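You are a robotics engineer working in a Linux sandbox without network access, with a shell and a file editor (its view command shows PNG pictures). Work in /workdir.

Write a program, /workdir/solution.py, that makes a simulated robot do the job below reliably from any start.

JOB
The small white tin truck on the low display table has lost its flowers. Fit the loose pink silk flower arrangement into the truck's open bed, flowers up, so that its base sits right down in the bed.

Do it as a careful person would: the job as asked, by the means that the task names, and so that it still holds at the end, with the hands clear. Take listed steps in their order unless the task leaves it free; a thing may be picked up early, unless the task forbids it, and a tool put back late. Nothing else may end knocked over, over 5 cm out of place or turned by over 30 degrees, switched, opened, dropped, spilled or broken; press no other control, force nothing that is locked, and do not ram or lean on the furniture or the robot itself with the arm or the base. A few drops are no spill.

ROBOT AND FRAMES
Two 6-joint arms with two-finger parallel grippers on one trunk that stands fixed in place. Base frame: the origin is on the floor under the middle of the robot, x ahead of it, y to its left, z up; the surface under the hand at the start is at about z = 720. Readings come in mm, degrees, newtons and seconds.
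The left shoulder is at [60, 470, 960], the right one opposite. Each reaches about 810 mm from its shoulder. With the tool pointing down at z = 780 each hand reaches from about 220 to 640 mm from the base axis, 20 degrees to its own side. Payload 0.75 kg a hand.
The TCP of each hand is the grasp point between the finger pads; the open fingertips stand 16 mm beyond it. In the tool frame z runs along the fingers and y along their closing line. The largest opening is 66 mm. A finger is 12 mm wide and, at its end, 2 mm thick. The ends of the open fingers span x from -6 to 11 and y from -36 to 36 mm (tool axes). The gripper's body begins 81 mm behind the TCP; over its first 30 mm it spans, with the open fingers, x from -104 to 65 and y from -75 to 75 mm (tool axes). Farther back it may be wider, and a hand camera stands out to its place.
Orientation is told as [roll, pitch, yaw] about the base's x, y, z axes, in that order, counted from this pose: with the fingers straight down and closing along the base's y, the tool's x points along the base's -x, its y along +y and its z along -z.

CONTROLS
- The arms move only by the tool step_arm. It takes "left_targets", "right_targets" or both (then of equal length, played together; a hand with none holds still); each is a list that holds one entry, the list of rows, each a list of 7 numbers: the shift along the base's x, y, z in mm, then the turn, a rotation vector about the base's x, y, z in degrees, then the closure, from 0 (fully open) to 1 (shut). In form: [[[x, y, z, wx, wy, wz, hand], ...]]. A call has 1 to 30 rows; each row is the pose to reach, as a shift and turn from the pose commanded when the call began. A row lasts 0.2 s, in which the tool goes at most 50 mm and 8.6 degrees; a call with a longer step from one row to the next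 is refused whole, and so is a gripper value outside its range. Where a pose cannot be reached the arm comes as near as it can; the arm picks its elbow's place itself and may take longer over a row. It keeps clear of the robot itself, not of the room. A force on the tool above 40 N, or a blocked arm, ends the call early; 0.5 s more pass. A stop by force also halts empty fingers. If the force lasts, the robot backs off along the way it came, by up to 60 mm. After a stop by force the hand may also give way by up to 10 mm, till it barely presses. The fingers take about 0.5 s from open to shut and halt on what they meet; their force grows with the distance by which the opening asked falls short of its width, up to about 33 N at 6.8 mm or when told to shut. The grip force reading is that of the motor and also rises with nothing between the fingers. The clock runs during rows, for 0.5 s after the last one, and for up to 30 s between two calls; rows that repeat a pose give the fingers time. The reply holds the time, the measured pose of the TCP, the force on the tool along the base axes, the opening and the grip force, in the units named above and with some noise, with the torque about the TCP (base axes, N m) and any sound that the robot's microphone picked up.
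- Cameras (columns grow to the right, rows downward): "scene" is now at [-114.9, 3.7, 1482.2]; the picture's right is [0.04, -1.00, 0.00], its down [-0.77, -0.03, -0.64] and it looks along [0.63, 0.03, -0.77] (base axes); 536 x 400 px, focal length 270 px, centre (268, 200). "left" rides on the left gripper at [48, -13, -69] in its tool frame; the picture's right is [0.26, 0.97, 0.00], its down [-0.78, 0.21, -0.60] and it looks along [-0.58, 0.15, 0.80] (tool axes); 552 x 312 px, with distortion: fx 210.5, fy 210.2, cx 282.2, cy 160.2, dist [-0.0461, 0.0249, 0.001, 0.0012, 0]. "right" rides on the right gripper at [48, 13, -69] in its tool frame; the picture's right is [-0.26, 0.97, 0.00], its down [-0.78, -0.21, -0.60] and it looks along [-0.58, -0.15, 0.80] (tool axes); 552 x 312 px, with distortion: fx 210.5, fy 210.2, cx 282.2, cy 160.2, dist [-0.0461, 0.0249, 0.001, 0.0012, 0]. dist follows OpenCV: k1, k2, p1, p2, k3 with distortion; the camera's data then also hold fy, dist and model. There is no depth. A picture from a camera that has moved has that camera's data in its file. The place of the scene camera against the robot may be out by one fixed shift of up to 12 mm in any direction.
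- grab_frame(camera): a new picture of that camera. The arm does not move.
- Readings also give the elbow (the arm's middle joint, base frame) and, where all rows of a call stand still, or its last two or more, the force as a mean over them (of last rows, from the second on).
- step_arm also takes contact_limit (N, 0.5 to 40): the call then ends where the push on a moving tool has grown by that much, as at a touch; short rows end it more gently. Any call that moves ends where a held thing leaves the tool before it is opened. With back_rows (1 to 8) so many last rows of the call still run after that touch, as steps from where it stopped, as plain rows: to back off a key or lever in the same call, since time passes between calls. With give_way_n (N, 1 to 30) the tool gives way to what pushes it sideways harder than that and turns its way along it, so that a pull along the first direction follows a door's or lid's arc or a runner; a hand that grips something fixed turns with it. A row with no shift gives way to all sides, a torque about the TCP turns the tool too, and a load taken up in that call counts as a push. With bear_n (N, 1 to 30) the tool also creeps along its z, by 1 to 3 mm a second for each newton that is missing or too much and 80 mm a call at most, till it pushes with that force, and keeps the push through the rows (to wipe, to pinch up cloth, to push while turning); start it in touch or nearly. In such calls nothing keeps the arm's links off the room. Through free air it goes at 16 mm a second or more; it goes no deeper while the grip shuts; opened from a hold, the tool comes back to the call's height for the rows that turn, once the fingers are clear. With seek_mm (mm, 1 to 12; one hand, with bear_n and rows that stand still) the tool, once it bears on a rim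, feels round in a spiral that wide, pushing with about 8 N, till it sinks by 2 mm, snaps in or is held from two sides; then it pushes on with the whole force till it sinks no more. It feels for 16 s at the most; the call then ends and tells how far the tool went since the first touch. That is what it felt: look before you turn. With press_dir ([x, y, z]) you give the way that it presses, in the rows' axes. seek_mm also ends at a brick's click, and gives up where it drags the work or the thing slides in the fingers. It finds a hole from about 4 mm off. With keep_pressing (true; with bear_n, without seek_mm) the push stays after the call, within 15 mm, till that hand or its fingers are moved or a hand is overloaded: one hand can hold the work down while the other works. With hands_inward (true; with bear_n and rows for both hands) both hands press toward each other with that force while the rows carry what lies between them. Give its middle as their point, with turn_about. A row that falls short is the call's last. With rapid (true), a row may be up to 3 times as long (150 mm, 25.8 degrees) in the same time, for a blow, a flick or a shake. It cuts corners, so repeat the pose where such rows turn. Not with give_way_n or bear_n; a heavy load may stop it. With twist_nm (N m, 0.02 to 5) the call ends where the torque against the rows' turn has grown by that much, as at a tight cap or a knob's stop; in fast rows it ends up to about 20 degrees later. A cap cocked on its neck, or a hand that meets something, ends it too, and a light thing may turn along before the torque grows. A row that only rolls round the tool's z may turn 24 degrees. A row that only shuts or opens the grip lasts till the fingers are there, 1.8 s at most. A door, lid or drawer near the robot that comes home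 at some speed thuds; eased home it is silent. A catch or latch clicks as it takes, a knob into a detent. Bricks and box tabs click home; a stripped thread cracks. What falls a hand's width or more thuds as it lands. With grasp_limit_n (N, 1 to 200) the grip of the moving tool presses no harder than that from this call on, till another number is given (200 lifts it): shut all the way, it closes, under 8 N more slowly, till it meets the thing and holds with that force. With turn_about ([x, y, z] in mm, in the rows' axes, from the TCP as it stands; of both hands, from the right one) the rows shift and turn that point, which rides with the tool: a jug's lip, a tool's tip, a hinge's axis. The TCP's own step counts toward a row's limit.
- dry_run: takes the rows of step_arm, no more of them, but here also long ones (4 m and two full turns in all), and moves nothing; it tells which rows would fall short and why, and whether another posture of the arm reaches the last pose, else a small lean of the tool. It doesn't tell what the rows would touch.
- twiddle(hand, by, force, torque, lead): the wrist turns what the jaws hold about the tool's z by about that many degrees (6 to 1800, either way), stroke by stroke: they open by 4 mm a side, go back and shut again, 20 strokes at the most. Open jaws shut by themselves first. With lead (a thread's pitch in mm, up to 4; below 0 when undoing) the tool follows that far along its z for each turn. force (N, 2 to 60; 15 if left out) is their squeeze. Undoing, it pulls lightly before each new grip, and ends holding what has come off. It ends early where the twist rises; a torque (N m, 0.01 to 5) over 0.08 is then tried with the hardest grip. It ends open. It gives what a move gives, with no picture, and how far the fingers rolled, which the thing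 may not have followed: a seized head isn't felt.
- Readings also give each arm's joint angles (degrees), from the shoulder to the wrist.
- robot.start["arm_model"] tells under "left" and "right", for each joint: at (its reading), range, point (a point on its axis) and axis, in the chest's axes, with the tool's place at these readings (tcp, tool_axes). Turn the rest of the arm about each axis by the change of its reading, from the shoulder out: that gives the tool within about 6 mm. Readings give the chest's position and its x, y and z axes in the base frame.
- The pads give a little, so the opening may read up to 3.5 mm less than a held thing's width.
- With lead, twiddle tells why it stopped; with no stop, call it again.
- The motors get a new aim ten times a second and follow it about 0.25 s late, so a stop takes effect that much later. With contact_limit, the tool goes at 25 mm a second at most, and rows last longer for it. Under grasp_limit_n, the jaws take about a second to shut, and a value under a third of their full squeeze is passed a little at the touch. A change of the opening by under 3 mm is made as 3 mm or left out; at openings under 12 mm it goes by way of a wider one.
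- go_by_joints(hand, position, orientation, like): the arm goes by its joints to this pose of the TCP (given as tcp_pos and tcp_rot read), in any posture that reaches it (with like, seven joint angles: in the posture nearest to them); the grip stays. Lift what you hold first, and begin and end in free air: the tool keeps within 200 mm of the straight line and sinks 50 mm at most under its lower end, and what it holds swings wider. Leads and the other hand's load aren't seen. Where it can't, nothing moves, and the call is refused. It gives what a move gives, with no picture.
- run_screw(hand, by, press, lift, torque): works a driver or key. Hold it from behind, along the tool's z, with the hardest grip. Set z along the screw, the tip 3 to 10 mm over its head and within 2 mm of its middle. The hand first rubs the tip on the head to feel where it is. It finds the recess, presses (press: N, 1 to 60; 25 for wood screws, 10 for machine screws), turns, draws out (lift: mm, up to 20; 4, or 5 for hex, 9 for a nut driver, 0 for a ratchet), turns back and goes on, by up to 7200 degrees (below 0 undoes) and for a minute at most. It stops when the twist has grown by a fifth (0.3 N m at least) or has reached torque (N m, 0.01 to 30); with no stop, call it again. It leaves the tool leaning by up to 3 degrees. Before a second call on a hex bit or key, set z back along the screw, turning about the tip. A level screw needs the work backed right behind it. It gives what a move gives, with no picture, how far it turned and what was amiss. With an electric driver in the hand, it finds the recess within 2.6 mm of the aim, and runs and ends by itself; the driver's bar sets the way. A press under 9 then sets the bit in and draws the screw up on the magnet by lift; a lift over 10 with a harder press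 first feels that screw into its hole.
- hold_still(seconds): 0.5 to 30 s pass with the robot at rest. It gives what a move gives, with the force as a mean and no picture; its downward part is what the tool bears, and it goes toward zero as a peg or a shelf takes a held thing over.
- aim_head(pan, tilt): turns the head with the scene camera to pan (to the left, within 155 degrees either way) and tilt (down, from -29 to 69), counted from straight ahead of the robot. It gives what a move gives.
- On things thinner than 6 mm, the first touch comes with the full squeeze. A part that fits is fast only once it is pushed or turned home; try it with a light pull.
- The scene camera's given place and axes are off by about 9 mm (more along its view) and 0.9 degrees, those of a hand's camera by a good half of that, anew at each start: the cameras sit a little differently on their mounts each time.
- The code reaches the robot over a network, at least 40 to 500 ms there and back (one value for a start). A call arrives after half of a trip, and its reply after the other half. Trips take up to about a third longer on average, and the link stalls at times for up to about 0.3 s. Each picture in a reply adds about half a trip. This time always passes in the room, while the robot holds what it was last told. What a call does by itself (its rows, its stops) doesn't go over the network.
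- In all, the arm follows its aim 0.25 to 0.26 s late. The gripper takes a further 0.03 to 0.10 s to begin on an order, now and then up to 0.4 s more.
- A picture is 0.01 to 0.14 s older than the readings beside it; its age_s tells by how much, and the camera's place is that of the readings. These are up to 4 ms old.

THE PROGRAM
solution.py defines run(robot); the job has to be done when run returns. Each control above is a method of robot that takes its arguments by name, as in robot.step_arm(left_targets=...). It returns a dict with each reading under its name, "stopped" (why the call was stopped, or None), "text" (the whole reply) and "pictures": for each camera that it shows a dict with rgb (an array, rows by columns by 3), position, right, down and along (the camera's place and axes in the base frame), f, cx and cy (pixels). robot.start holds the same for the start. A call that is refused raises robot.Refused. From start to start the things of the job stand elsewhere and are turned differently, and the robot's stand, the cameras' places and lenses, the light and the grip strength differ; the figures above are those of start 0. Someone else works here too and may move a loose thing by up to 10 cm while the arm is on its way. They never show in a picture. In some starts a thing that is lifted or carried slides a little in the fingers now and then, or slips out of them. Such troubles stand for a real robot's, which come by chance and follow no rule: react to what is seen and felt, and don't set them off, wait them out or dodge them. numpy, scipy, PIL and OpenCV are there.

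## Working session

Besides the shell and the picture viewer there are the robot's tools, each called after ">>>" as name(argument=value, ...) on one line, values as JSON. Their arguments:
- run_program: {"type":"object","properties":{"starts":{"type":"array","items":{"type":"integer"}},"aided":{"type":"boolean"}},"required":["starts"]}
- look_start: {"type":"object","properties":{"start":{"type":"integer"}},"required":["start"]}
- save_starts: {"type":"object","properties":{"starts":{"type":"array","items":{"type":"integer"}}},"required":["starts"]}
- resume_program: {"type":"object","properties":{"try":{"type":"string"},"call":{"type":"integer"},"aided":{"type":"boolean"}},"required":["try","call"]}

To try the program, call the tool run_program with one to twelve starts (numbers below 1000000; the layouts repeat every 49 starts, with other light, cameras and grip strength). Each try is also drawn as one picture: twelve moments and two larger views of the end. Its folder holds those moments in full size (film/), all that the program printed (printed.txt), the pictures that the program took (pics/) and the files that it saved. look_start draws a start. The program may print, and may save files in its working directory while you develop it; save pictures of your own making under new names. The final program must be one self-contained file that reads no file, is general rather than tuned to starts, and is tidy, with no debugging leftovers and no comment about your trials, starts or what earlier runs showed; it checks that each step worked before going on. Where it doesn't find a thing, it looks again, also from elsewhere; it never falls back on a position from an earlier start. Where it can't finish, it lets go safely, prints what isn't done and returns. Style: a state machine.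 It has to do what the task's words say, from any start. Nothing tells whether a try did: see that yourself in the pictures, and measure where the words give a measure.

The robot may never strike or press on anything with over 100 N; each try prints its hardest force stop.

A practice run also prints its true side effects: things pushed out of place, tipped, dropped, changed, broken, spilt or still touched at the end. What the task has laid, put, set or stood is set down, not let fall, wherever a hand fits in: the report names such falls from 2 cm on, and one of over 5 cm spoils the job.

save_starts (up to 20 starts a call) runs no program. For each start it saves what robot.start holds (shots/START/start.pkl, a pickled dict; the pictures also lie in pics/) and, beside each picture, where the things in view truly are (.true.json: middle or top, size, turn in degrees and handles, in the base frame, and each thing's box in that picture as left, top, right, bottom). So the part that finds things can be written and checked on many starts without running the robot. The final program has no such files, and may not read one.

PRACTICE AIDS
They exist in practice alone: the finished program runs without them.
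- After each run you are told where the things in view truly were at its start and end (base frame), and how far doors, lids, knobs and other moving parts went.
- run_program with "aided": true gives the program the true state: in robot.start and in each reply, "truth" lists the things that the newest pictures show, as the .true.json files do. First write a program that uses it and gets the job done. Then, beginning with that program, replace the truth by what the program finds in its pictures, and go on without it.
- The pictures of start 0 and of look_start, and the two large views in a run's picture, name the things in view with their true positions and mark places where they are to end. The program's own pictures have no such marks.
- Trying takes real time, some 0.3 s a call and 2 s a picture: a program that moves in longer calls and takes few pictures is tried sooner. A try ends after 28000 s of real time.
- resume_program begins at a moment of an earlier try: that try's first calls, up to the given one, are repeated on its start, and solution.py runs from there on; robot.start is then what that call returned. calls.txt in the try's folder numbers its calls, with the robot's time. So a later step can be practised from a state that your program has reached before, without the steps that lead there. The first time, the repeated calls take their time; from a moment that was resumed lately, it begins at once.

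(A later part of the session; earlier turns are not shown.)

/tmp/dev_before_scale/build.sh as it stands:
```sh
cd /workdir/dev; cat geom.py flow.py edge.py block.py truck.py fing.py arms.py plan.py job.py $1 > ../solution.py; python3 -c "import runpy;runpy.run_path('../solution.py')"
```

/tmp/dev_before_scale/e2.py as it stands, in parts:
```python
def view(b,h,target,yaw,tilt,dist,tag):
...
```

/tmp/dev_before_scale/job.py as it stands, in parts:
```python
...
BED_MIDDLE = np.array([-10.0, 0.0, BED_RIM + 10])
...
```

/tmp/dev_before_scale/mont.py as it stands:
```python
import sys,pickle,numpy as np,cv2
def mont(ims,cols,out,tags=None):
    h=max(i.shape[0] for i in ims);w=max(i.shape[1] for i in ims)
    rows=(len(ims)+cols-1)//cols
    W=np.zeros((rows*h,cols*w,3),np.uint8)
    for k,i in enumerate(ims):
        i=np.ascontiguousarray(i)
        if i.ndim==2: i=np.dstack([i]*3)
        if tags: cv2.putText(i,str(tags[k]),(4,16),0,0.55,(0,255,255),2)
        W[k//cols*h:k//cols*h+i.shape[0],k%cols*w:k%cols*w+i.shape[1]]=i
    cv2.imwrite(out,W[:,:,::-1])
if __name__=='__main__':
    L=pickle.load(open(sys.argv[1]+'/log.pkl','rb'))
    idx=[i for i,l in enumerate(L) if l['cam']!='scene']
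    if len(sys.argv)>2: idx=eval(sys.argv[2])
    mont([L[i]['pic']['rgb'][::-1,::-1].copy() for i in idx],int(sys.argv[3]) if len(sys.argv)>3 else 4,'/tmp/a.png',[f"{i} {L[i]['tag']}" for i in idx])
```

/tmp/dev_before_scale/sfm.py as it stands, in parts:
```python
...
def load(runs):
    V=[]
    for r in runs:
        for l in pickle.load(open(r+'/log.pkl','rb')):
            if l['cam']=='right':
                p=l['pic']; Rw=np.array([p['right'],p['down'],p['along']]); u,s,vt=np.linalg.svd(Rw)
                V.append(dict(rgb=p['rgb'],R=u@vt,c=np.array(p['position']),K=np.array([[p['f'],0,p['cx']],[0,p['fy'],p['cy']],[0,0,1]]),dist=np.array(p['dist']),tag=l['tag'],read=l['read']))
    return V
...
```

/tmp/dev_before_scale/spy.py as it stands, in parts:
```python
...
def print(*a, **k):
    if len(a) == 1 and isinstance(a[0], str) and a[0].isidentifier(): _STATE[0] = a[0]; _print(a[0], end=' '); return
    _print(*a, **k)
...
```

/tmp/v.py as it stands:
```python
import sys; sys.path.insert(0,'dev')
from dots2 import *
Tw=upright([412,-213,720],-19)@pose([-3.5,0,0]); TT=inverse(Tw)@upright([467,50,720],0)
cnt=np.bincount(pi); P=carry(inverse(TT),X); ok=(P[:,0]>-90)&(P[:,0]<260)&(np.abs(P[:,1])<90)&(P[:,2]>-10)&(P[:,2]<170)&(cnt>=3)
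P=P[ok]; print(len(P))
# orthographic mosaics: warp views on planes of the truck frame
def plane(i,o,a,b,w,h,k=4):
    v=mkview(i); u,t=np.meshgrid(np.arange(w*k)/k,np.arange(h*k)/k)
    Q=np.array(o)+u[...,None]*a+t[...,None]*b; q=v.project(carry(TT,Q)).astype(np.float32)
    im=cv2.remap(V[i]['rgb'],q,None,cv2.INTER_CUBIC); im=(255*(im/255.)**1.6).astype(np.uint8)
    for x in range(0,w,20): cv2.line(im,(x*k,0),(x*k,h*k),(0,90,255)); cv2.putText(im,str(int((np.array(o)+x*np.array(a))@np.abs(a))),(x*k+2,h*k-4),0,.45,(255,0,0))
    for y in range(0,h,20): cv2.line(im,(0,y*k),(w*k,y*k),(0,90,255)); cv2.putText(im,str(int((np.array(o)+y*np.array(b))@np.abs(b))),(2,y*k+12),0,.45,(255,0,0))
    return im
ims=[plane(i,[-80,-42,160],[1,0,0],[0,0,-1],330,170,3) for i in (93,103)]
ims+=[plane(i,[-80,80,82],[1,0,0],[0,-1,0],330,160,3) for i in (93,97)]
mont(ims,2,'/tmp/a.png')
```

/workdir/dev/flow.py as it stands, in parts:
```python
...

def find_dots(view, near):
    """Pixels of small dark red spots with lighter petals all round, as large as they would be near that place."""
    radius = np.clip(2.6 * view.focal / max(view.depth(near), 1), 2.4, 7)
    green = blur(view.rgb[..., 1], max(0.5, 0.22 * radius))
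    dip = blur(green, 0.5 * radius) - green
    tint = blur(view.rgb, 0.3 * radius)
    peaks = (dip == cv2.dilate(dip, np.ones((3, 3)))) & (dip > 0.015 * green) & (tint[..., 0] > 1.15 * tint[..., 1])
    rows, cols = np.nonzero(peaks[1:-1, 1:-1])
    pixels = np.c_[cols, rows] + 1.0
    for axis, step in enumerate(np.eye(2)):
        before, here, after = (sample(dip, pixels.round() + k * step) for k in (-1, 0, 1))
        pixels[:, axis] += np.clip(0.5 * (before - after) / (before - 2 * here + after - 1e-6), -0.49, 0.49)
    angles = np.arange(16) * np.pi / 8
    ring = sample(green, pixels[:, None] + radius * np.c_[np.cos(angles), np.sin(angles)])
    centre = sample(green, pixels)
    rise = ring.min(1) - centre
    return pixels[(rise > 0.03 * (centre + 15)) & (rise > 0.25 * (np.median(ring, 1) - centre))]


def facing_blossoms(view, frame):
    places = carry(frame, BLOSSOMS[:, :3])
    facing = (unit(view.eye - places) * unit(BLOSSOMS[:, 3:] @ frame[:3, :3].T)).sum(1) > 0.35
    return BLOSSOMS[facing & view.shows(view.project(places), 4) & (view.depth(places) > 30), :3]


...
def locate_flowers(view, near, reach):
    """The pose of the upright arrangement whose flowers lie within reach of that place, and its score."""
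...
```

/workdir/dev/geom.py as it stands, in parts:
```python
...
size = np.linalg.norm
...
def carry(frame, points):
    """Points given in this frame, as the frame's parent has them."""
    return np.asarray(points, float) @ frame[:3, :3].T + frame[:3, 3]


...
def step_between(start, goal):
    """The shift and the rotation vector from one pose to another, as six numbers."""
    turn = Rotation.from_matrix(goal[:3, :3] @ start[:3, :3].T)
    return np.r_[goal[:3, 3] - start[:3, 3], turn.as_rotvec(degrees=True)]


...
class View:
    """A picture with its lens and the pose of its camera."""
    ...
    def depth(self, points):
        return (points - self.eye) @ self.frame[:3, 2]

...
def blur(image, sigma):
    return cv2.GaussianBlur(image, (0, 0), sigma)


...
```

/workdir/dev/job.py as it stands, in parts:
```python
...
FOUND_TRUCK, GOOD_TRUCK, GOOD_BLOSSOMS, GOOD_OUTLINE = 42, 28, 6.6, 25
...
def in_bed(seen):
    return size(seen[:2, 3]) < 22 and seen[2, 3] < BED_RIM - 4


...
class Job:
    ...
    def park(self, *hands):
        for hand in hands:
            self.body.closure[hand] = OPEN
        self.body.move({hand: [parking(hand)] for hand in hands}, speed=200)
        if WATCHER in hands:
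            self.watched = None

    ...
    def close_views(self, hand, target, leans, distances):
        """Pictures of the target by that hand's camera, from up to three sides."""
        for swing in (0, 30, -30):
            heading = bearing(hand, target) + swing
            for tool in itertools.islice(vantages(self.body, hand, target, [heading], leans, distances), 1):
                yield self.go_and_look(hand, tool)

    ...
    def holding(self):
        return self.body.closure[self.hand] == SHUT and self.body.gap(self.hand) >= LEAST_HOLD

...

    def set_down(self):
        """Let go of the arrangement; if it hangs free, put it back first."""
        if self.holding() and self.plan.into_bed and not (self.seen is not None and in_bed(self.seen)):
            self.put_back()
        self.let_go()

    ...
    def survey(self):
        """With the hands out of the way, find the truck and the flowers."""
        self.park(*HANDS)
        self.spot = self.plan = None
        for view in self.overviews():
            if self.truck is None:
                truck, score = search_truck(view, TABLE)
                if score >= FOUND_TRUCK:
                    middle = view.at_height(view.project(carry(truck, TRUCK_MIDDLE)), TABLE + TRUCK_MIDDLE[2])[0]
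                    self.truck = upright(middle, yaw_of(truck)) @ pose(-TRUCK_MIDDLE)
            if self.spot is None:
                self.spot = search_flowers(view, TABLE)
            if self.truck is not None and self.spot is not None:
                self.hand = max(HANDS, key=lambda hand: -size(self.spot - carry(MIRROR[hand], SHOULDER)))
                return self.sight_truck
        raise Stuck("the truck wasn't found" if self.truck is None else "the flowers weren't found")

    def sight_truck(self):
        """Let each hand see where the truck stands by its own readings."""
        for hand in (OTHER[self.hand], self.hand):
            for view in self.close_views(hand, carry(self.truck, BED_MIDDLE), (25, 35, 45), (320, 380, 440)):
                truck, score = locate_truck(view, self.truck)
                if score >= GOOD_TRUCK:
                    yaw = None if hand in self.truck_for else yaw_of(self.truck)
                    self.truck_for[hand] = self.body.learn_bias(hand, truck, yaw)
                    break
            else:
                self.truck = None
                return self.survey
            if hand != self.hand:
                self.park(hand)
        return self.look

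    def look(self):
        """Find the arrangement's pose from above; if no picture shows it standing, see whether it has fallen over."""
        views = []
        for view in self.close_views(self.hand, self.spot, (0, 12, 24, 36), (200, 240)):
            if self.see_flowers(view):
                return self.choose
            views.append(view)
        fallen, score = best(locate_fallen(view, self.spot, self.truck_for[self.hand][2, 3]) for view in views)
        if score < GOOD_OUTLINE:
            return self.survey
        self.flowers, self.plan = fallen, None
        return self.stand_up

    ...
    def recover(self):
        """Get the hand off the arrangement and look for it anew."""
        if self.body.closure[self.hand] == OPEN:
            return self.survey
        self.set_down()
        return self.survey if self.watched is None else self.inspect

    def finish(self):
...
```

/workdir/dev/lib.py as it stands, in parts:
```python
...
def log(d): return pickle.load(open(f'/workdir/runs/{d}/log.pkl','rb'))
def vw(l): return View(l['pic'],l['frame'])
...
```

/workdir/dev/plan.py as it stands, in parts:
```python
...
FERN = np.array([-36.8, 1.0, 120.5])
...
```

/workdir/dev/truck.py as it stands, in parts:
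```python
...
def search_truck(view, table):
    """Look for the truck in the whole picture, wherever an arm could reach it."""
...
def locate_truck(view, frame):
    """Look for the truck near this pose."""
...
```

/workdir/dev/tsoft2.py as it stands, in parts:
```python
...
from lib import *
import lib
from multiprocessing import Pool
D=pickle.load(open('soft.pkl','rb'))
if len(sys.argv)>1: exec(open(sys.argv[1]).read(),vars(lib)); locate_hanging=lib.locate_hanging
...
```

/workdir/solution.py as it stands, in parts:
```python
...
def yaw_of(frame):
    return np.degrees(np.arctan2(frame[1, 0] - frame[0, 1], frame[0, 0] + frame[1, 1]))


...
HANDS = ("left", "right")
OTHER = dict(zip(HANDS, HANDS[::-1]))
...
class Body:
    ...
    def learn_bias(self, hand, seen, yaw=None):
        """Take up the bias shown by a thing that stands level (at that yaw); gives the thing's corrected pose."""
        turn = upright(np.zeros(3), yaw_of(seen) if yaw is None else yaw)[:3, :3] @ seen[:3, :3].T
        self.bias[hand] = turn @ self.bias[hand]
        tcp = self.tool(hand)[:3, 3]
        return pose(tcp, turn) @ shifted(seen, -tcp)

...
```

```bash
cd /workdir/dev; python3 - <<'E'
import pickle
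D=pickle.load(open('soft.pkl','rb'))
keep=[x for x in D if x['d']=='058_start194']
for d in '043_start98 044_start130 043_start107 058_start96 057_start131 038_start7'.split(): keep+=[x for x in D if x['d']==d][::2]
pickle.dump(keep,open('soft_small.pkl','wb')); print(len(keep))
E
sed -i "s/open('soft.pkl','rb')/open(os.environ.get('SET','soft_small.pkl'),'rb')/; s/^import lib/import lib, os/" tsoft2.py
python3 - <<'E'
s=open('/workdir/dev/flow.py').read()
f=s[s.index('def find_dots'):s.index('def facing_blossoms')]
open('/tmp/vA.py','w').write(f.replace('green = blur(view.rgb[..., 1], max(0.5, 0.22 * radius))','green = blur(view.rgb[..., 1], max(0.5, 0.22 * radius)); green = green + 0.8*(green-blur(green,1.2))'))
open('/tmp/vB.py','w').write(f.replace('rise > 0.03 *','rise > 0.012 *').replace('rise > 0.25 *','rise > 0.12 *').replace('dip > 0.015','dip > 0.008'))
open('/tmp/vC.py','w').write(f.replace('2.4, 7','2.0, 7'))
E
echo base; python3 tsoft2.py; for v in A B C; do echo $v; python3 tsoft2.py /tmp/v$v.py; done
```

```text
70
base
058_start194 19 score 6.5 min 4.6 wrong max 3.9 med err [0.6 0.9 0.5 0.2 0.4] bad 2
043_start98 10 score 8.5 min 7.0 wrong max 3.8 med err [1.2 1.3 1.2 0.2 0.5] bad 0
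044_start130 11 score 8.4 min 6.4 wrong max 4.2 med err [0.6 1.3 0.9 0.3 0.3] bad 1
043_start107 5 score 8.4 min 5.9 wrong max 3.7 med err [0.9 0.7 0.2 0.3 0.5] bad 0
058_start96 9 score 8.1 min 6.8 wrong max 4.2 med err [0.6 0.9 0.3 0.1 0.4] bad 0
057_start131 6 score 13.6 min 12.7 wrong max 5.1 med err [1.1 1.2 2.  0.3 0.3] bad 1
038_start7 10 score 12.3 min 10.2 wrong max 4.6 med err [0.6 1.1 1.3 0.2 0.2] bad 1
4 5 3 rms [0.8 1.  0.3 0.1 0.3] bad 0 wrong n 5
5 6 5 rms [1.5 2.2 1.3 0.4 0.8] bad 2 wrong n 2
6 7 11 rms [1.3 1.6 1.1 0.4 0.6] bad 1 wrong n 0
7 9 25 rms [0.8 1.2 1.  0.3 0.5] bad 0 wrong n 0
9 99 26 rms [1.1 1.5 1.6 0.4 0.6] bad 2 wrong n 0
A
058_start194 19 score 7.6 min 6.2 wrong max 4.5 med err [0.6 1.  0.5 0.2 0.3] bad 0
043_start98 10 score 10.1 min 8.0 wrong max 4.7 med err [0.9 1.2 1.  0.3 0.6] bad 0
044_start130 11 score 10.1 min 9.2 wrong max 4.3 med err [0.5 1.  1.  0.3 0.5] bad 0
043_start107 5 score 10.5 min 7.6 wrong max 4.3 med err [0.8 0.7 0.1 0.3 0.5] bad 0
058_start96 9 score 9.5 min 7.7 wrong max 4.0 med err [1.  1.  0.3 0.1 0.5] bad 0
057_start131 6 score 14.8 min 12.7 wrong max 4.8 med err [1.  1.1 2.1 0.3 0.3] bad 1
038_start7 10 score 13.5 min 11.2 wrong max 5.1 med err [0.7 1.  1.4 0.2 0.3] bad 1
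6 7 2 rms [1.3 2.2 0.8 0.4 0.1] bad 0 wrong n 0
7 9 23 rms [1.1 1.4 0.9 0.3 0.7] bad 0 wrong n 0
9 99 45 rms [1.  1.4 1.4 0.4 0.6] bad 2 wrong n 0
B
058_start194 19 score 7.6 min 5.8 wrong max 5.1 med err [0.5 1.1 0.5 0.2 0.3] bad 1
043_start98 10 score 9.6 min 7.8 wrong max 4.5 med err [1.2 1.2 1.  0.3 0.5] bad 0
044_start130 11 score 9.7 min 8.2 wrong max 4.0 med err [0.5 1.2 1.  0.2 0.3] bad 0
043_start107 5 score 8.6 min 6.6 wrong max 4.0 med err [0.9 0.7 0.2 0.3 0.5] bad 0
058_start96 9 score 9.3 min 7.7 wrong max 4.0 med err [1.1 1.  0.4 0.2 0.4] bad 0
057_start131 6 score 14.8 min 12.7 wrong max 5.3 med err [1.1 1.1 2.1 0.3 0.4] bad 1
038_start7 10 score 13.0 min 11.2 wrong max 4.7 med err [0.6 1.1 1.3 0.2 0.2] bad 1
5 6 2 rms [1.6 2.7 0.5 0.4 0.2] bad 1 wrong n 3
6 7 7 rms [1.1 1.6 1.2 0.5 0.6] bad 0 wrong n 0
7 9 20 rms [0.9 1.2 0.8 0.3 0.6] bad 0 wrong n 0
9 99 41 rms [1.1 1.4 1.5 0.4 0.5] bad 2 wrong n 0
C
058_start194 19 score 6.5 min 4.4 wrong max 4.0 med err [0.6 1.  0.4 0.2 0.5] bad 2
043_start98 10 score 8.5 min 7.3 wrong max 4.8 med err [1.1 1.4 1.1 0.2 0.6] bad 0
044_start130 11 score 9.5 min 6.5 wrong max 4.2 med err [0.4 1.1 0.9 0.3 0.3] bad 1
043_start107 5 score 9.5 min 6.6 wrong max 3.9 med err [0.9 0.6 0.3 0.3 0.5] bad 0
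058_start96 9 score 8.6 min 6.8 wrong max 4.7 med err [0.9 1.1 0.4 0.1 0.4] bad 0
057_start131 6 score 13.7 min 11.8 wrong max 4.8 med err [1.  1.  1.7 0.3 0.4] bad 2
038_start7 10 score 12.8 min 9.2 wrong max 4.7 med err [0.7 1.1 1.3 0.2 0.2] bad 1
4 5 4 rms [1.3 2.  0.7 0.3 0.5] bad 1 wrong n 10
5 6 3 rms [1.3 1.5 1.3 0.4 0.3] bad 1 wrong n 0
6 7 10 rms [1.1 1.5 1.  0.3 0.7] bad 0 wrong n 0
7 9 23 rms [1.  1.4 1.2 0.3 0.6] bad 1 wrong n 0
9 99 30 rms [1.  1.4 1.5 0.4 0.5] bad 3 wrong n 0
```

```bash
cd /workdir/dev; python3 - <<'E'
s=open('/workdir/dev/flow.py').read()
f=s[s.index('def find_dots'):s.index('def facing_blossoms')]
sh=lambda k,sg:f.replace('green = blur(view.rgb[..., 1], max(0.5, 0.22 * radius))','green = blur(view.rgb[..., 1], max(0.5, 0.22 * radius)); green = green + %s*(green-blur(green,%s))'%(k,sg))
B=lambda f:f.replace('rise > 0.03 *','rise > 0.02 *').replace('rise > 0.25 *','rise > 0.18 *')
open('/tmp/vA.py','w').write(sh(1.6,1.2))
open('/tmp/vB.py','w').write(B(sh(1.6,1.2)))
open('/tmp/vC.py','w').write(sh(3,1.0))
open('/tmp/vD.py','w').write(B(sh(1.0,1.2)))
E
for v in A B C D; do echo $v; python3 tsoft2.py /tmp/v$v.py; done
```

```text
A
058_start194 19 score 8.3 min 7.5 wrong max 4.5 med err [0.6 1.1 0.5 0.2 0.4] bad 0
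043_start98 10 score 11.5 min 8.5 wrong max 5.1 med err [0.9 1.2 1.1 0.3 0.6] bad 0
044_start130 11 score 11.3 min 10.0 wrong max 4.1 med err [0.6 1.  1.  0.3 0.3] bad 0
043_start107 5 score 11.1 min 7.7 wrong max 5.1 med err [1.  0.8 0.2 0.3 0.5] bad 0
058_start96 9 score 10.4 min 7.6 wrong max 4.7 med err [1.1 1.  0.3 0.2 0.4] bad 0
057_start131 6 score 15.6 min 12.8 wrong max 5.2 med err [1.  1.2 2.2 0.3 0.5] bad 1
038_start7 10 score 14.5 min 11.3 wrong max 5.5 med err [0.7 1.  1.5 0.3 0.3] bad 1
7 9 19 rms [1.2 1.6 1.  0.4 0.7] bad 0 wrong n 0
9 99 51 rms [1.  1.4 1.4 0.4 0.6] bad 2 wrong n 0
B
058_start194 19 score 8.8 min 8.0 wrong max 5.1 med err [0.5 1.2 0.5 0.2 0.3] bad 0
043_start98 10 score 11.8 min 8.5 wrong max 5.2 med err [0.9 1.2 1.2 0.3 0.6] bad 1
044_start130 11 score 13.0 min 11.2 wrong max 4.6 med err [0.6 1.  1.  0.3 0.4] bad 0
043_start107 5 score 11.1 min 9.6 wrong max 5.7 med err [1.  0.8 0.2 0.3 0.5] bad 0
058_start96 9 score 10.5 min 8.5 wrong max 5.3 med err [1.  1.  0.2 0.2 0.5] bad 0
057_start131 6 score 16.4 min 13.4 wrong max 6.2 med err [1.  1.2 2.2 0.3 0.5] bad 1
038_start7 10 score 15.4 min 13.1 wrong max 5.5 med err [0.8 1.  1.4 0.3 0.3] bad 1
7 9 15 rms [1.1 1.5 0.8 0.3 0.5] bad 0 wrong n 0
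9 99 55 rms [1.  1.4 1.4 0.4 0.6] bad 3 wrong n 0
C
058_start194 19 score 9.0 min 7.5 wrong max 4.6 med err [0.5 1.2 0.5 0.2 0.3] bad 0
043_start98 10 score 12.1 min 8.4 wrong max 5.5 med err [0.9 1.1 1.2 0.3 0.7] bad 1
044_start130 11 score 13.0 min 10.7 wrong max 4.3 med err [0.6 1.  1.  0.3 0.4] bad 0
043_start107 5 score 11.0 min 8.7 wrong max 5.4 med err [1.  0.8 0.2 0.3 0.5] bad 0
058_start96 9 score 10.9 min 8.1 wrong max 5.2 med err [1.  1.  0.2 0.2 0.4] bad 0
057_start131 6 score 16.5 min 13.7 wrong max 6.2 med err [1.  1.1 2.  0.3 0.4] bad 1
038_start7 10 score 15.3 min 13.1 wrong max 5.1 med err [0.7 1.  1.4 0.4 0.3] bad 1
7 9 14 rms [1.  1.5 0.8 0.4 0.7] bad 0 wrong n 0
9 99 56 rms [1.  1.4 1.4 0.4 0.6] bad 3 wrong n 0
D
058_start194 19 score 8.3 min 6.6 wrong max 5.1 med err [0.5 1.4 0.5 0.2 0.4] bad 0
043_start98 10 score 11.2 min 8.4 wrong max 4.9 med err [0.8 1.2 1.  0.3 0.6] bad 0
044_start130 11 score 11.5 min 10.0 wrong max 4.8 med err [0.6 1.  1.  0.3 0.4] bad 0
043_start107 5 score 11.1 min 8.6 wrong max 5.1 med err [1.  0.8 0.2 0.3 0.5] bad 0
058_start96 9 score 10.3 min 8.5 wrong max 5.3 med err [1.1 1.  0.3 0.2 0.4] bad 0
057_start131 6 score 16.3 min 12.8 wrong max 4.9 med err [1.  1.2 2.2 0.3 0.5] bad 1
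038_start7 10 score 14.6 min 11.2 wrong max 4.9 med err [0.7 1.  1.4 0.3 0.3] bad 1
6 7 1 rms [0.9 1.4 0.9 0.4 0.1] bad 0 wrong n 0
7 9 17 rms [1.1 1.6 1.  0.4 0.7] bad 0 wrong n 0
9 99 52 rms [1.  1.4 1.4 0.4 0.6] bad 2 wrong n 0
```

```bash
cd /workdir/dev; cat > tsoft3.py <<'E'
import sys,glob; sys.path.insert(0,'/workdir/dev')
from lib import *
import lib
from multiprocessing import Pool
old=lib.find_dots; exec(open('/tmp/vA.py').read(),vars(lib)); new=lib.find_dots
runs=[d.split('/')[-1] for p in ('04[3-9]','05') for d in sorted(glob.glob('/workdir/runs/%s*_start*'%p))]
def one(d):
    out=[]
    try: L=log(d)
    except Exception: return out
    n=0;nf=0
    for i,l in enumerate(L):
        t=l['truth'].get('F')
        if l['cam']=='scene' or l['tag'] not in('look','approach') or not t or l['job']['spot'] is None: continue
        fallen=t['tilt']>40
        if (fallen and nf>=9) or (not fallen and n>=2): continue
        nf+=fallen; n+=not fallen
        v=vw(l); r=[]
        for fd in (old,new):
            lib.find_dots=fd; r.append(lib.locate_flowers(v,l['job']['spot'],120))
        dd=step_between(r[0][0],r[1][0]) if r[0][0] is not None and r[1][0] is not None else np.full(6,99)
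        fern=size(carry(r[0][0],FERN)-carry(r[1][0],FERN)) if dd[0]!=99 else 99
        out.append((d,i,fallen,r[0][1],r[1][1],fern,size(dd[3:])))
    return out
if __name__=='__main__':
    with Pool(2) as P: R=sum(P.map(one,runs,1),[])
    A=np.array([r[2:] for r in R],float); up=A[A[:,0]==0]; dn=A[A[:,0]==1]
    print(len(up),'standing',np.percentile(up[:,1:],[0,5,25,50,75,95,100],axis=0).round(1),sep='\n')
    print(len(dn),'fallen',np.percentile(dn[:,1:3],[50,90,100],axis=0).round(1),sep='\n')
    for r in R:
        if not r[2] and (r[4]<8 or r[5]>2): print(r)
E
time python3 tsoft3.py
```

```text
115
standing
[[  3.9   4.    0.    0. ]
 [  7.3   5.2   0.    0. ]
 [ 11.4  12.4   0.1   0.1]
 [ 13.1  13.8   0.1   0.2]
 [ 14.   15.3   0.3   0.3]
 [ 15.8  17.3  25.6  32.6]
 [ 18.9  19.4 127.4 155.8]]
87
fallen
[[4.3 4.8]
 [4.8 5.6]
 [5.2 6.5]]
('043_start110', 3, False, np.float64(7.430877870887929), np.float64(6.972003379111038), np.float64(1.393060064963997), np.float64(0.9479565129262251))
('043_start113', 4, False, np.float64(4.991373305890594), np.float64(5.70456985639065), np.float64(35.18390279673516), np.float64(80.85458363495658))
('044_start121', 3, False, np.float64(5.9044708577495575), np.float64(4.862999733540066), np.float64(127.43941464822167), np.float64(30.183919403324232))
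('044_start121', 4, False, np.float64(5.359338711120658), np.float64(6.247727861460001), np.float64(21.453676150513115), np.float64(38.16798161741845))
('048_start141', 3, False, np.float64(13.875316233821577), np.float64(5.060152329037908), np.float64(40.46590468779894), np.float64(155.83275337464102))
('048_start141', 4, False, np.float64(3.8848299939269997), np.float64(4.028151877323103), np.float64(51.79855215550943), np.float64(133.36125775312078))
('048_start143', 4, False, np.float64(7.957070215592677), np.float64(4.413816018553778), np.float64(17.521424806549625), np.float64(65.55657510510218))
('048_start177', 4, False, np.float64(4.243562356514776), np.float64(4.514422456986812), np.float64(9.818961498347717), np.float64(11.930499071721382))
('057_start134', 3, False, np.float64(10.041100299846164), np.float64(5.277632268585218), np.float64(38.9021074329555), np.float64(20.10631644590262))
('058_start96', 5, False, np.float64(10.521185034872955), np.float64(4.102940843387723), np.float64(67.02366521568943), np.float64(120.2050717901842))
real	1m52.391s
user	3m34.408s
sys	0m5.413s
```

```bash
cd /workdir/dev; python3 - <<'E'
from lib import *
import glob
W=[];Lk=[]
for d in sorted(glob.glob('/workdir/runs/05[78]*_start*')):
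    for l in log(d.split('/')[-1]):
        t=l['truth'].get('F')
        if l['cam']=='scene' or not t: continue
        dep=vw(l).depth(np.array(t['centre'])+[0,0,26])
        if l['tag'] in ('look','approach'): Lk.append(dep)
        elif l['tag'] not in ('sight_truck','survey'): W.append(dep)
print(np.percentile(W,[0,5,50,95,100]).round(),np.percentile(Lk,[0,5,50,95,100]).round())
E
```

```text
[248. 274. 295. 319. 340.] [154. 173. 182. 206. 243.]
```

```bash
cd /workdir/dev; python3 - <<'E'
s=open('flow.py').read()
s=s.replace('''    radius = np.clip(2.6 * view.focal / max(view.depth(near), 1), 2.4, 7)
    green = blur(view.rgb[..., 1], max(0.5, 0.22 * radius))
''','''    depth = max(view.depth(near), 1)
    radius = np.clip(2.6 * view.focal / depth, 2.4, 7)
    green = blur(view.rgb[..., 1], max(0.5, 0.22 * radius))
    if depth > 250:                 # from afar the lens smears them out
        green += 1.6 * (green - blur(green, 1.2))
''')
open('flow.py','w').write(s)
E
python3 - <<'E'
import sys; sys.path.insert(0,'/workdir/dev')
from lib import *
from mont import mont
L=log('058_start194')
for i in (2,3,42,43,44):
    print(i,L[i]['cam'],locate_truck(vw(L[i]),L[i]['job']['truck'])[1])
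for i in (1,41,45,46): print(i,search_truck(View(L[i]['pic']),720)[1])
mont([L[i]['pic']['rgb'][::-1,::-1].copy() for i in (2,3,42,43,44)],3,'/tmp/a.png',[2,3,42,43,44])
E
grep -n "" ../runs/058_start194/calls.txt | sed -n 140,165p | cut -c1-140
```

```text
2 right 79.50021275125086
3 left 78.41659072568257
42 right 0.8296353310344173
43 right 75.40878402784082
44 left 23.606576313809725
1 47.74889991986032
41 21.503221034379578
45 21.370705985015327
46 -4.74096709175825
140:140 279.9 s grab_frame
141:141 281.9 s step_arm
142:142 282.1 s grab_frame
143:143 287.0 s step_arm
144:144 287.2 s grab_frame
145:145 289.8 s step_arm
146:146 289.9 s grab_frame
147:147 292.6 s step_arm
148:148 292.8 s grab_frame
149:149 295.1 s step_arm
150:150 295.3 s grab_frame
151:151 298.7 s step_arm
152:152 298.9 s grab_frame
153:153 300.8 s step_arm
154:154 301.0 s grab_frame
155:155 303.6 s step_arm
156:156 305.4 s step_arm
157:157 306.6 s step_arm
158:158 311.6 s step_arm
159:159 311.7 s grab_frame
160:160 316.8 s step_arm
161:161 316.9 s grab_frame
162:162 320.9 s step_arm
163:163 321.0 s grab_frame
164:164 326.4 s step_arm
165:165 332.0 s step_arm
```

View /tmp/a.png

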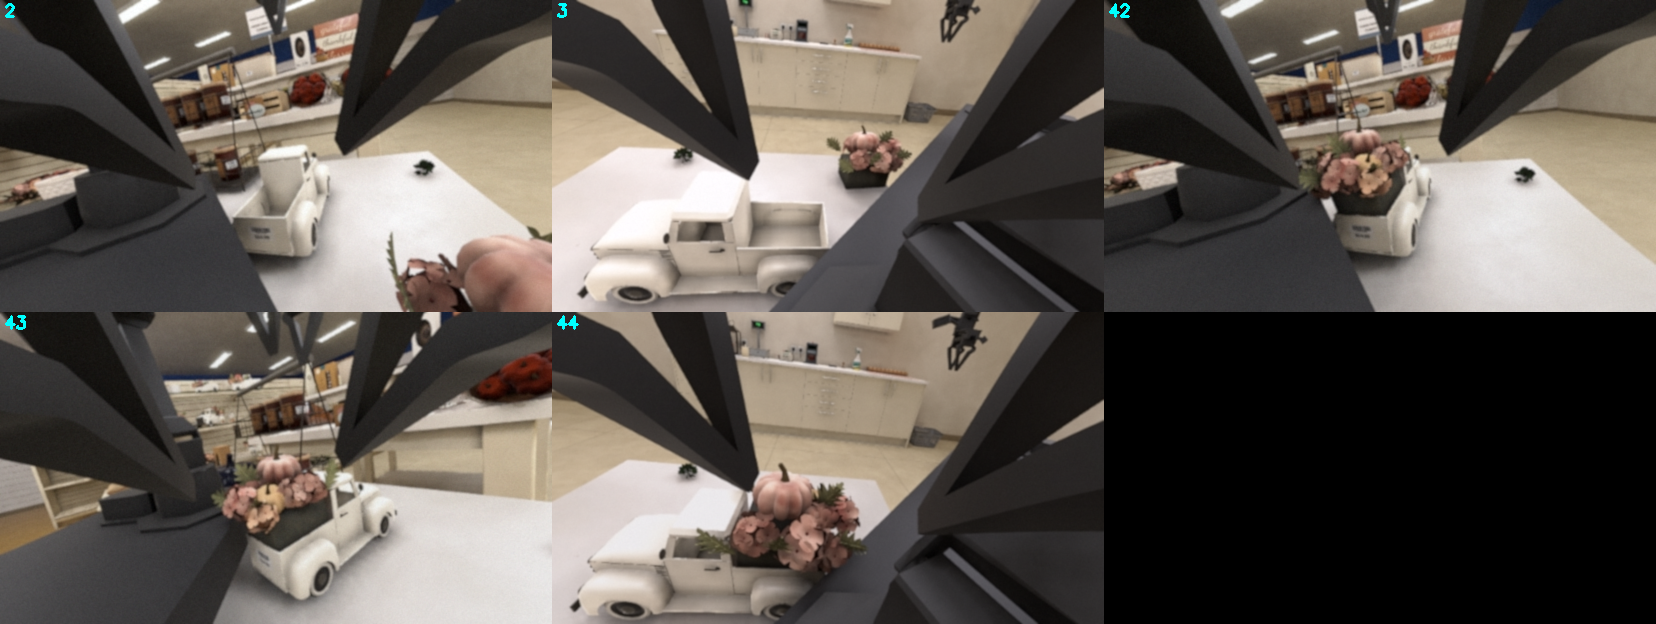

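```bash
cd /workdir/dev; python3 - <<'E'
s=open('job.py').read()
old=s[s.index('    def sight_truck(self):'):s.index('    def look(self):')]
new='''    def sight_truck(self):
        """Let each hand see where the truck stands by its own readings; later on, flowers may hide it from one."""
        sighted = False
        for hand in (OTHER[self.hand], self.hand):
            for view in self.close_views(hand, carry(self.truck, BED_MIDDLE), (25, 35, 45), (320, 380, 440)):
                truck, score = locate_truck(view, self.truck)
                if score >= GOOD_TRUCK:
                    yaw = None if hand in self.truck_for else yaw_of(self.truck)
                    self.truck_for[hand], sighted = self.body.learn_bias(hand, truck, yaw), True
                    break
            if hand != self.hand:
                self.park(hand)
        if sighted and len(self.truck_for) == len(HANDS):
            return self.look
        self.truck = None
        return self.survey

'''
s=s.replace(old,new)
s=s.replace('''        self.spot = self.plan = None
''','''        self.spot = self.plan = self.seen = None
''')
s=s.replace('''    def set_down(self):
        """Let go of the arrangement; if it hangs free, put it back first."""
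        if self.holding() and self.plan.into_bed and not (self.seen is not None and in_bed(self.seen)):
''','''    def last_seen_in_bed(self):
        return self.seen is not None and in_bed(self.seen)

    def set_down(self):
        """Let go of the arrangement; if it hangs free, put it back first."""
        if self.holding() and self.plan.into_bed and not self.last_seen_in_bed():
''')
s=s.replace('''        return self.survey if self.watched is None else self.inspect
''','''        return self.inspect if self.watched is not None or self.last_seen_in_bed() else self.survey
''')
open('job.py','w').write(s)
E
sh build.sh spy.py; python3 mock.py 0 30 1 | tail -4; awk 'length>120' ../solution.py | head -3 | cut -c1-60
```

```text
Not done: the flowers don't sit in the truck's bed, because the step 'inspect' keeps failing
{'survey': 33, 'sight_truck': 33, 'look': 91, 'choose': 91, 'approach': 98, 'grasp': 98, 'stage': 30, 'lift': 39, 'carry_over': 31, 'align': 29, 'enter': 43, 'tip_in': 37, 'lean': 35, 'wedge': 35, 'lower': 30, 'inspect': 74, 'finish': 29, 'recover': 13, 'press': 35}
            s.start = dict(r.hold_still(seconds=0.5)); s.sta
    _LOG.append(dict(tag=_STATE[0], cam=camera, pic=r['pictu
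                     read={k: x for k, x in self.reading.ite
```

>>> run_program(starts=[194,145,150,151,152,153,154,155,156,157,158,159], aided=true)

```text
start 194: the program ran to its end; ended at 139 s after 67 calls; force stops 0; side effects: none; picture: runs/059_start194/film.png
truly, at the start (base frame, mm): small silk flower arrangement middle [287.0, 120.0, 793.0], turned 51.0 degrees; third top-shelf truck bed top [260.0, 401.0, 751.0], turned 45.0 degrees; small tin truck middle [322.0, 463.0, 804.0], turned 45.0 degrees; boxwood sprig middle [653.0, 403.0, 740.0], turned 45.0 degrees
truly, at the end (base frame, mm): small silk flower arrangement middle [263.0, 412.0, 825.0], turned 45.0 degrees; small tin truck middle [323.0, 473.0, 804.0], turned 45.0 degrees; third top-shelf truck front wheels middle [387.0, 536.0, 747.0], turned to 25.1 degrees (shut 0.0, open 360.0)
truly, parts that move: third top-shelf truck rear wheels turns from 0 (shut) to 360 (open) degrees: 0 at the start, -0.1 to 20.3 on the way, 20.3 at the end; third top-shelf truck front wheels turns from 0 (shut) to 360 (open) degrees: 0 at the start, 0 to 25.1 on the way, 25.1 at the end
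finish1

start 145: the program ran to its end; ended at 43 s after 13 calls; force stops 0; side effects: none; picture: runs/059_start145/film.png
truly, at the start (base frame, mm): small silk flower arrangement middle [287.0, 120.0, 793.0], turned 51.0 degrees; third top-shelf truck bed top [260.0, 401.0, 751.0], turned 45.0 degrees; small tin truck middle [322.0, 463.0, 804.0], turned 45.0 degrees; jar candle middle [286.0, 823.0, 1004.0], turned -47.0 degrees; candle lid middle [272.0, 823.0, 849.0], turned -79.0 degrees; boxwood sprig middle [653.0, 403.0, 740.0], turned 45.0 degrees; jar candle middle [272.0, 823.0, 794.0], turned -79.0 degrees
truly, at the end (base frame, mm): small silk flower arrangement middle [287.0, 120.0, 793.0], turned 51.0 degrees; third top-shelf truck bed top [260.0, 401.0, 751.0], turned 45.0 degrees; small tin truck middle [322.0, 463.0, 804.0], turned 45.0 degrees
Not done: the flowers don't sit in the truck's bed, because the truck wasn't found

start 150: the program ran to its end; ended at 148 s after 65 calls; force stops 0; side effects: none; picture: runs/059_start150/film.png
truly, at the start (base frame, mm): small silk flower arrangement middle [292.0, -206.0, 793.0], turned -166.0 degrees; third top-shelf truck bed top [467.0, 50.0, 751.0], turned 0.0 degrees; third top-shelf truck rear wheels middle [458.0, 50.0, 747.0], turned to 0.0 degrees (shut 0.0, open 360.0); small tin truck middle [555.0, 50.0, 804.0], turned 0.0 degrees; third top-shelf truck front wheels middle [645.0, 50.0, 747.0], turned to 0.0 degrees (shut 0.0, open 360.0); boxwood sprig middle [747.0, -227.0, 740.0], turned 0.0 degrees
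truly, at the end (base frame, mm): small silk flower arrangement middle [473.0, 57.0, 825.0], turned -2.0 degrees; navy ceramic pumpkin middle [578.0, 468.0, 814.0], turned -93.0 degrees
truly, parts that move: third top-shelf truck rear wheels turns from 0 (shut) to 360 (open) degrees: 0 at the start, -7.2 to 10.7 on the way, 10.7 at the end; third top-shelf truck front wheels turns from 0 (shut) to 360 (open) degrees: 0 at the start, -3.3 to 15 on the way, 15 at the end
look3 choose3 finish1

start 151: the program ran to its end; ended at 178 s after 67 calls; force stops 0; side effects: none; picture: runs/059_start151/film.png
truly, at the start (base frame, mm): small silk flower arrangement middle [412.0, -213.0, 793.0], turned -19.0 degrees; third top-shelf truck bed top [467.0, 50.0, 751.0], turned 0.0 degrees; third top-shelf truck rear wheels middle [458.0, 50.0, 747.0], turned to 0.0 degrees (shut 0.0, open 360.0); small tin truck middle [555.0, 50.0, 804.0], turned 0.0 degrees
truly, at the end (base frame, mm): small silk flower arrangement middle [484.0, 54.0, 825.0], turned -1.0 degrees; navy ceramic pumpkin middle [578.0, 468.0, 814.0], turned -93.0 degrees
truly, parts that move: third top-shelf truck rear wheels turns from 0 (shut) to 360 (open) degrees: 0 at the start, -3.8 to 26.3 on the way, 25.8 at the end; third top-shelf truck front wheels turns from 0 (shut) to 360 (open) degrees: 0 at the start, 0 to 32.6 on the way, 32.4 at the end
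look3 choose3 inspect3 press2 finish1

start 152: the program ran to its end; ended at 185 s after 80 calls; force stops 0; side effects: none; picture: runs/059_start152/film.png
truly, at the start (base frame, mm): small silk flower arrangement middle [410.0, -95.0, 793.0], turned -101.0 degrees; third top-shelf truck bed top [467.0, 100.0, 751.0], turned 0.0 degrees; third top-shelf truck rear wheels middle [458.0, 100.0, 747.0], turned to 0.0 degrees (shut 0.0, open 360.0); small tin truck middle [555.0, 100.0, 804.0], turned 0.0 degrees; boxwood sprig middle [747.0, -177.0, 740.0], turned 0.0 degrees
truly, at the end (base frame, mm): small silk flower arrangement middle [469.0, 103.0, 825.0], turned -1.0 degrees; navy ceramic pumpkin middle [578.0, 518.0, 814.0], turned -93.0 degrees; third top-shelf truck rear wheels middle [456.0, 103.0, 747.0], turned to -3.5 degrees (shut 0.0, open 360.0)
truly, parts that move: third top-shelf truck rear wheels turns from 0 (shut) to 360 (open) degrees: 0 at the start, -13.8 to 35.3 on the way, -3.5 at the end; third top-shelf truck front wheels turns from 0 (shut) to 360 (open) degrees: 0 at the start, -10.7 to 38.4 on the way, -0.2 at the end
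survey2 sight_truck2 look3 choose3 approach3 grasp3 recover1 finish1

start 153: the program ran to its end; ended at 112 s after 53 calls; force stops 0; side effects: none; picture: runs/059_start153/film.png
truly, at the start (base frame, mm): small silk flower arrangement middle [506.0, -156.0, 793.0], turned -66.0 degrees; third top-shelf truck bed top [517.0, 50.0, 751.0], turned 0.0 degrees; small tin truck middle [605.0, 50.0, 804.0], turned 0.0 degrees
truly, at the end (base frame, mm): small silk flower arrangement middle [525.0, 51.0, 825.0], turned 0.0 degrees; navy ceramic pumpkin middle [628.0, 468.0, 814.0], turned -93.0 degrees
truly, parts that move: third top-shelf truck rear wheels turns from 0 (shut) to 360 (open) degrees: 0 at the start, -5.3 to 8.4 on the way, 7.7 at the end; third top-shelf truck front wheels turns from 0 (shut) to 360 (open) degrees: 0 at the start, -2.8 to 10.9 on the way, 10.8 at the end
look3 choose3 finish1

start 154: the program ran to its end; ended at 234 s after 104 calls; force stops 0; side effects: none; picture: runs/059_start154/film.png
truly, at the start (base frame, mm): small silk flower arrangement middle [397.0, -243.0, 793.0], turned -54.0 degrees; third top-shelf truck bed top [517.0, 0.0, 751.0], turned 0.0 degrees; third top-shelf truck rear wheels middle [508.0, 0.0, 747.0], turned to 0.0 degrees (shut 0.0, open 360.0); small tin truck middle [605.0, 0.0, 804.0], turned 0.0 degrees
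truly, at the end (base frame, mm): small silk flower arrangement middle [523.0, 12.0, 825.0], turned -2.0 degrees; navy ceramic pumpkin middle [628.0, 418.0, 814.0], turned -93.0 degrees
truly, parts that move: third top-shelf truck rear wheels turns from 0 (shut) to 360 (open) degrees: 0 at the start, -5.8 to 33.5 on the way, 9.4 at the end; third top-shelf truck front wheels turns from 0 (shut) to 360 (open) degrees: 0 at the start, -4.1 to 49.4 on the way, 32.1 at the end
look3 choose3 align2 enter6 tip_in5 lean4 wedge4 finish1

start 155: the program ran to its end; ended at 143 s after 67 calls; force stops 0; side effects: none; picture: runs/059_start155/film.png
truly, at the start (base frame, mm): small silk flower arrangement middle [366.0, -156.0, 793.0], turned -91.0 degrees; third top-shelf truck bed top [417.0, 50.0, 751.0], turned 0.0 degrees; third top-shelf truck rear wheels middle [408.0, 50.0, 747.0], turned to 0.0 degrees (shut 0.0, open 360.0); small tin truck middle [505.0, 50.0, 804.0], turned 0.0 degrees; third top-shelf truck front wheels middle [595.0, 50.0, 747.0], turned to 0.0 degrees (shut 0.0, open 360.0); boxwood sprig middle [697.0, -227.0, 740.0], turned 0.0 degrees; navy ceramic pumpkin middle [528.0, 468.0, 814.0], turned -93.0 degrees
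truly, at the end (base frame, mm): small silk flower arrangement middle [428.0, 57.0, 825.0], turned -2.0 degrees; third top-shelf truck bed top [427.0, 58.0, 751.0], turned -2.0 degrees; navy ceramic pumpkin middle [528.0, 468.0, 814.0], turned -93.0 degrees; candle lid middle [734.0, 330.0, 1059.0], turned -92.0 degrees; jar candle middle [734.0, 330.0, 1004.0], turned -92.0 degrees
truly, parts that move: third top-shelf truck rear wheels turns from 0 (shut) to 360 (open) degrees: 0 at the start, -1.2 to 22 on the way, 22 at the end; third top-shelf truck front wheels turns from 0 (shut) to 360 (open) degrees: 0 at the start, 0 to 26.6 on the way, 26.6 at the end
look3 choose3 finish1

start 156: the program ran to its end; ended at 166 s after 67 calls; force stops 0; side effects: none; picture: runs/059_start156/film.png
truly, at the start (base frame, mm): small silk flower arrangement middle [459.0, -149.0, 793.0], turned 21.0 degrees; third top-shelf truck bed top [517.0, 50.0, 751.0], turned 0.0 degrees; third top-shelf truck rear wheels middle [508.0, 50.0, 747.0], turned to 0.0 degrees (shut 0.0, open 360.0); small tin truck middle [605.0, 50.0, 804.0], turned 0.0 degrees
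truly, at the end (base frame, mm): small silk flower arrangement middle [527.0, 60.0, 825.0], turned -3.0 degrees; navy ceramic pumpkin middle [628.0, 468.0, 814.0], turned -93.0 degrees
truly, parts that move: third top-shelf truck rear wheels turns from 0 (shut) to 360 (open) degrees: 0 at the start, -12.8 to 7.9 on the way, 5.3 at the end; third top-shelf truck front wheels turns from 0 (shut) to 360 (open) degrees: 0 at the start, 0 to 23.3 on the way, 23.3 at the end
look3 choose3 enter2 tip_in2 lean2 wedge2 finish1

start 157: the program ran to its end; ended at 208 s after 82 calls; force stops 1, the hardest at 40 N; side effects: none; picture: runs/059_start157/film.png
truly, at the start (base frame, mm): small silk flower arrangement middle [319.0, -204.0, 793.0], turned -144.0 degrees; third top-shelf truck bed top [467.0, 0.0, 751.0], turned 0.0 degrees; small tin truck middle [555.0, 0.0, 804.0], turned 0.0 degrees; third top-shelf truck front wheels middle [645.0, 0.0, 747.0], turned to 0.0 degrees (shut 0.0, open 360.0); boxwood sprig middle [747.0, -277.0, 740.0], turned 0.0 degrees
truly, at the end (base frame, mm): small silk flower arrangement middle [479.0, 3.0, 825.0], turned -1.0 degrees; navy ceramic pumpkin middle [578.0, 418.0, 814.0], turned -93.0 degrees
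truly, parts that move: third top-shelf truck front wheels turns from 0 (shut) to 360 (open) degrees: 0 at the start, 0 to 34.1 on the way, 24.3 at the end; third top-shelf truck rear wheels turns from 0 (shut) to 360 (open) degrees: 0 at the start, 0 to 30.5 on the way, 20.6 at the end
look3 choose3 approach3 grasp3 align2 enter2 finish1

start 158: the program ran to its end; ended at 176 s after 70 calls; force stops 0; side effects: none; picture: runs/059_start158/film.png
truly, at the start (base frame, mm): small silk flower arrangement middle [288.0, -67.0, 793.0], turned -72.0 degrees; third top-shelf truck bed top [467.0, 100.0, 751.0], turned 0.0 degrees; third top-shelf truck rear wheels middle [458.0, 100.0, 747.0], turned to 0.0 degrees (shut 0.0, open 360.0); small tin truck middle [555.0, 100.0, 804.0], turned 0.0 degrees; third top-shelf truck front wheels middle [645.0, 100.0, 747.0], turned to 0.0 degrees (shut 0.0, open 360.0); navy ceramic pumpkin middle [578.0, 518.0, 814.0], turned -93.0 degrees
truly, at the end (base frame, mm): small silk flower arrangement middle [474.0, 105.0, 825.0], turned -1.0 degrees; navy ceramic pumpkin middle [578.0, 518.0, 814.0], turned -93.0 degrees; third top-shelf truck rear wheels middle [463.0, 106.0, 747.0], turned to 12.1 degrees (shut 0.0, open 360.0)
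truly, parts that move: third top-shelf truck rear wheels turns from 0 (shut) to 360 (open) degrees: 0 at the start, -9.8 to 12.1 on the way, 12.1 at the end; third top-shelf truck front wheels turns from 0 (shut) to 360 (open) degrees: 0 at the start, -9.8 to 19.4 on the way, 19.4 at the end
look3 choose3 align2 enter2 finish1

start 159: the program ran to its end; ended at 241 s after 96 calls; force stops 1, the hardest at 40 N; side effects: truck tipped; truck on the floor; truck was pushed out of place; picture: runs/059_start159/film.png
truly, at the start (base frame, mm): small silk flower arrangement middle [357.0, -138.0, 793.0], turned 108.0 degrees; third top-shelf truck bed top [467.0, 100.0, 751.0], turned 0.0 degrees; third top-shelf truck rear wheels middle [458.0, 100.0, 747.0], turned to 0.0 degrees (shut 0.0, open 360.0); small tin truck middle [555.0, 100.0, 804.0], turned 0.0 degrees; boxwood sprig middle [747.0, -177.0, 740.0], turned 0.0 degrees
truly, at the end (base frame, mm): small silk flower arrangement middle [432.0, -147.0, 793.0], turned -14.0 degrees; navy ceramic pumpkin middle [578.0, 518.0, 814.0], turned -93.0 degrees
truly, parts that move: third top-shelf truck rear wheels turns from 0 (shut) to 360 (open) degrees: 0 at the start, -10.7 to 117.2 on the way, 117.2 at the end; third top-shelf truck front wheels turns from 0 (shut) to 360 (open) degrees: 0 at the start, -10.6 to 8.2 on the way, 8.2 at the end
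Not done: the flowers don't sit in the truck's bed, because no hand can reach the arrangement's fern
survey3 sight_truck3 look4 choose4 enter2 tip_in2 recover1
```

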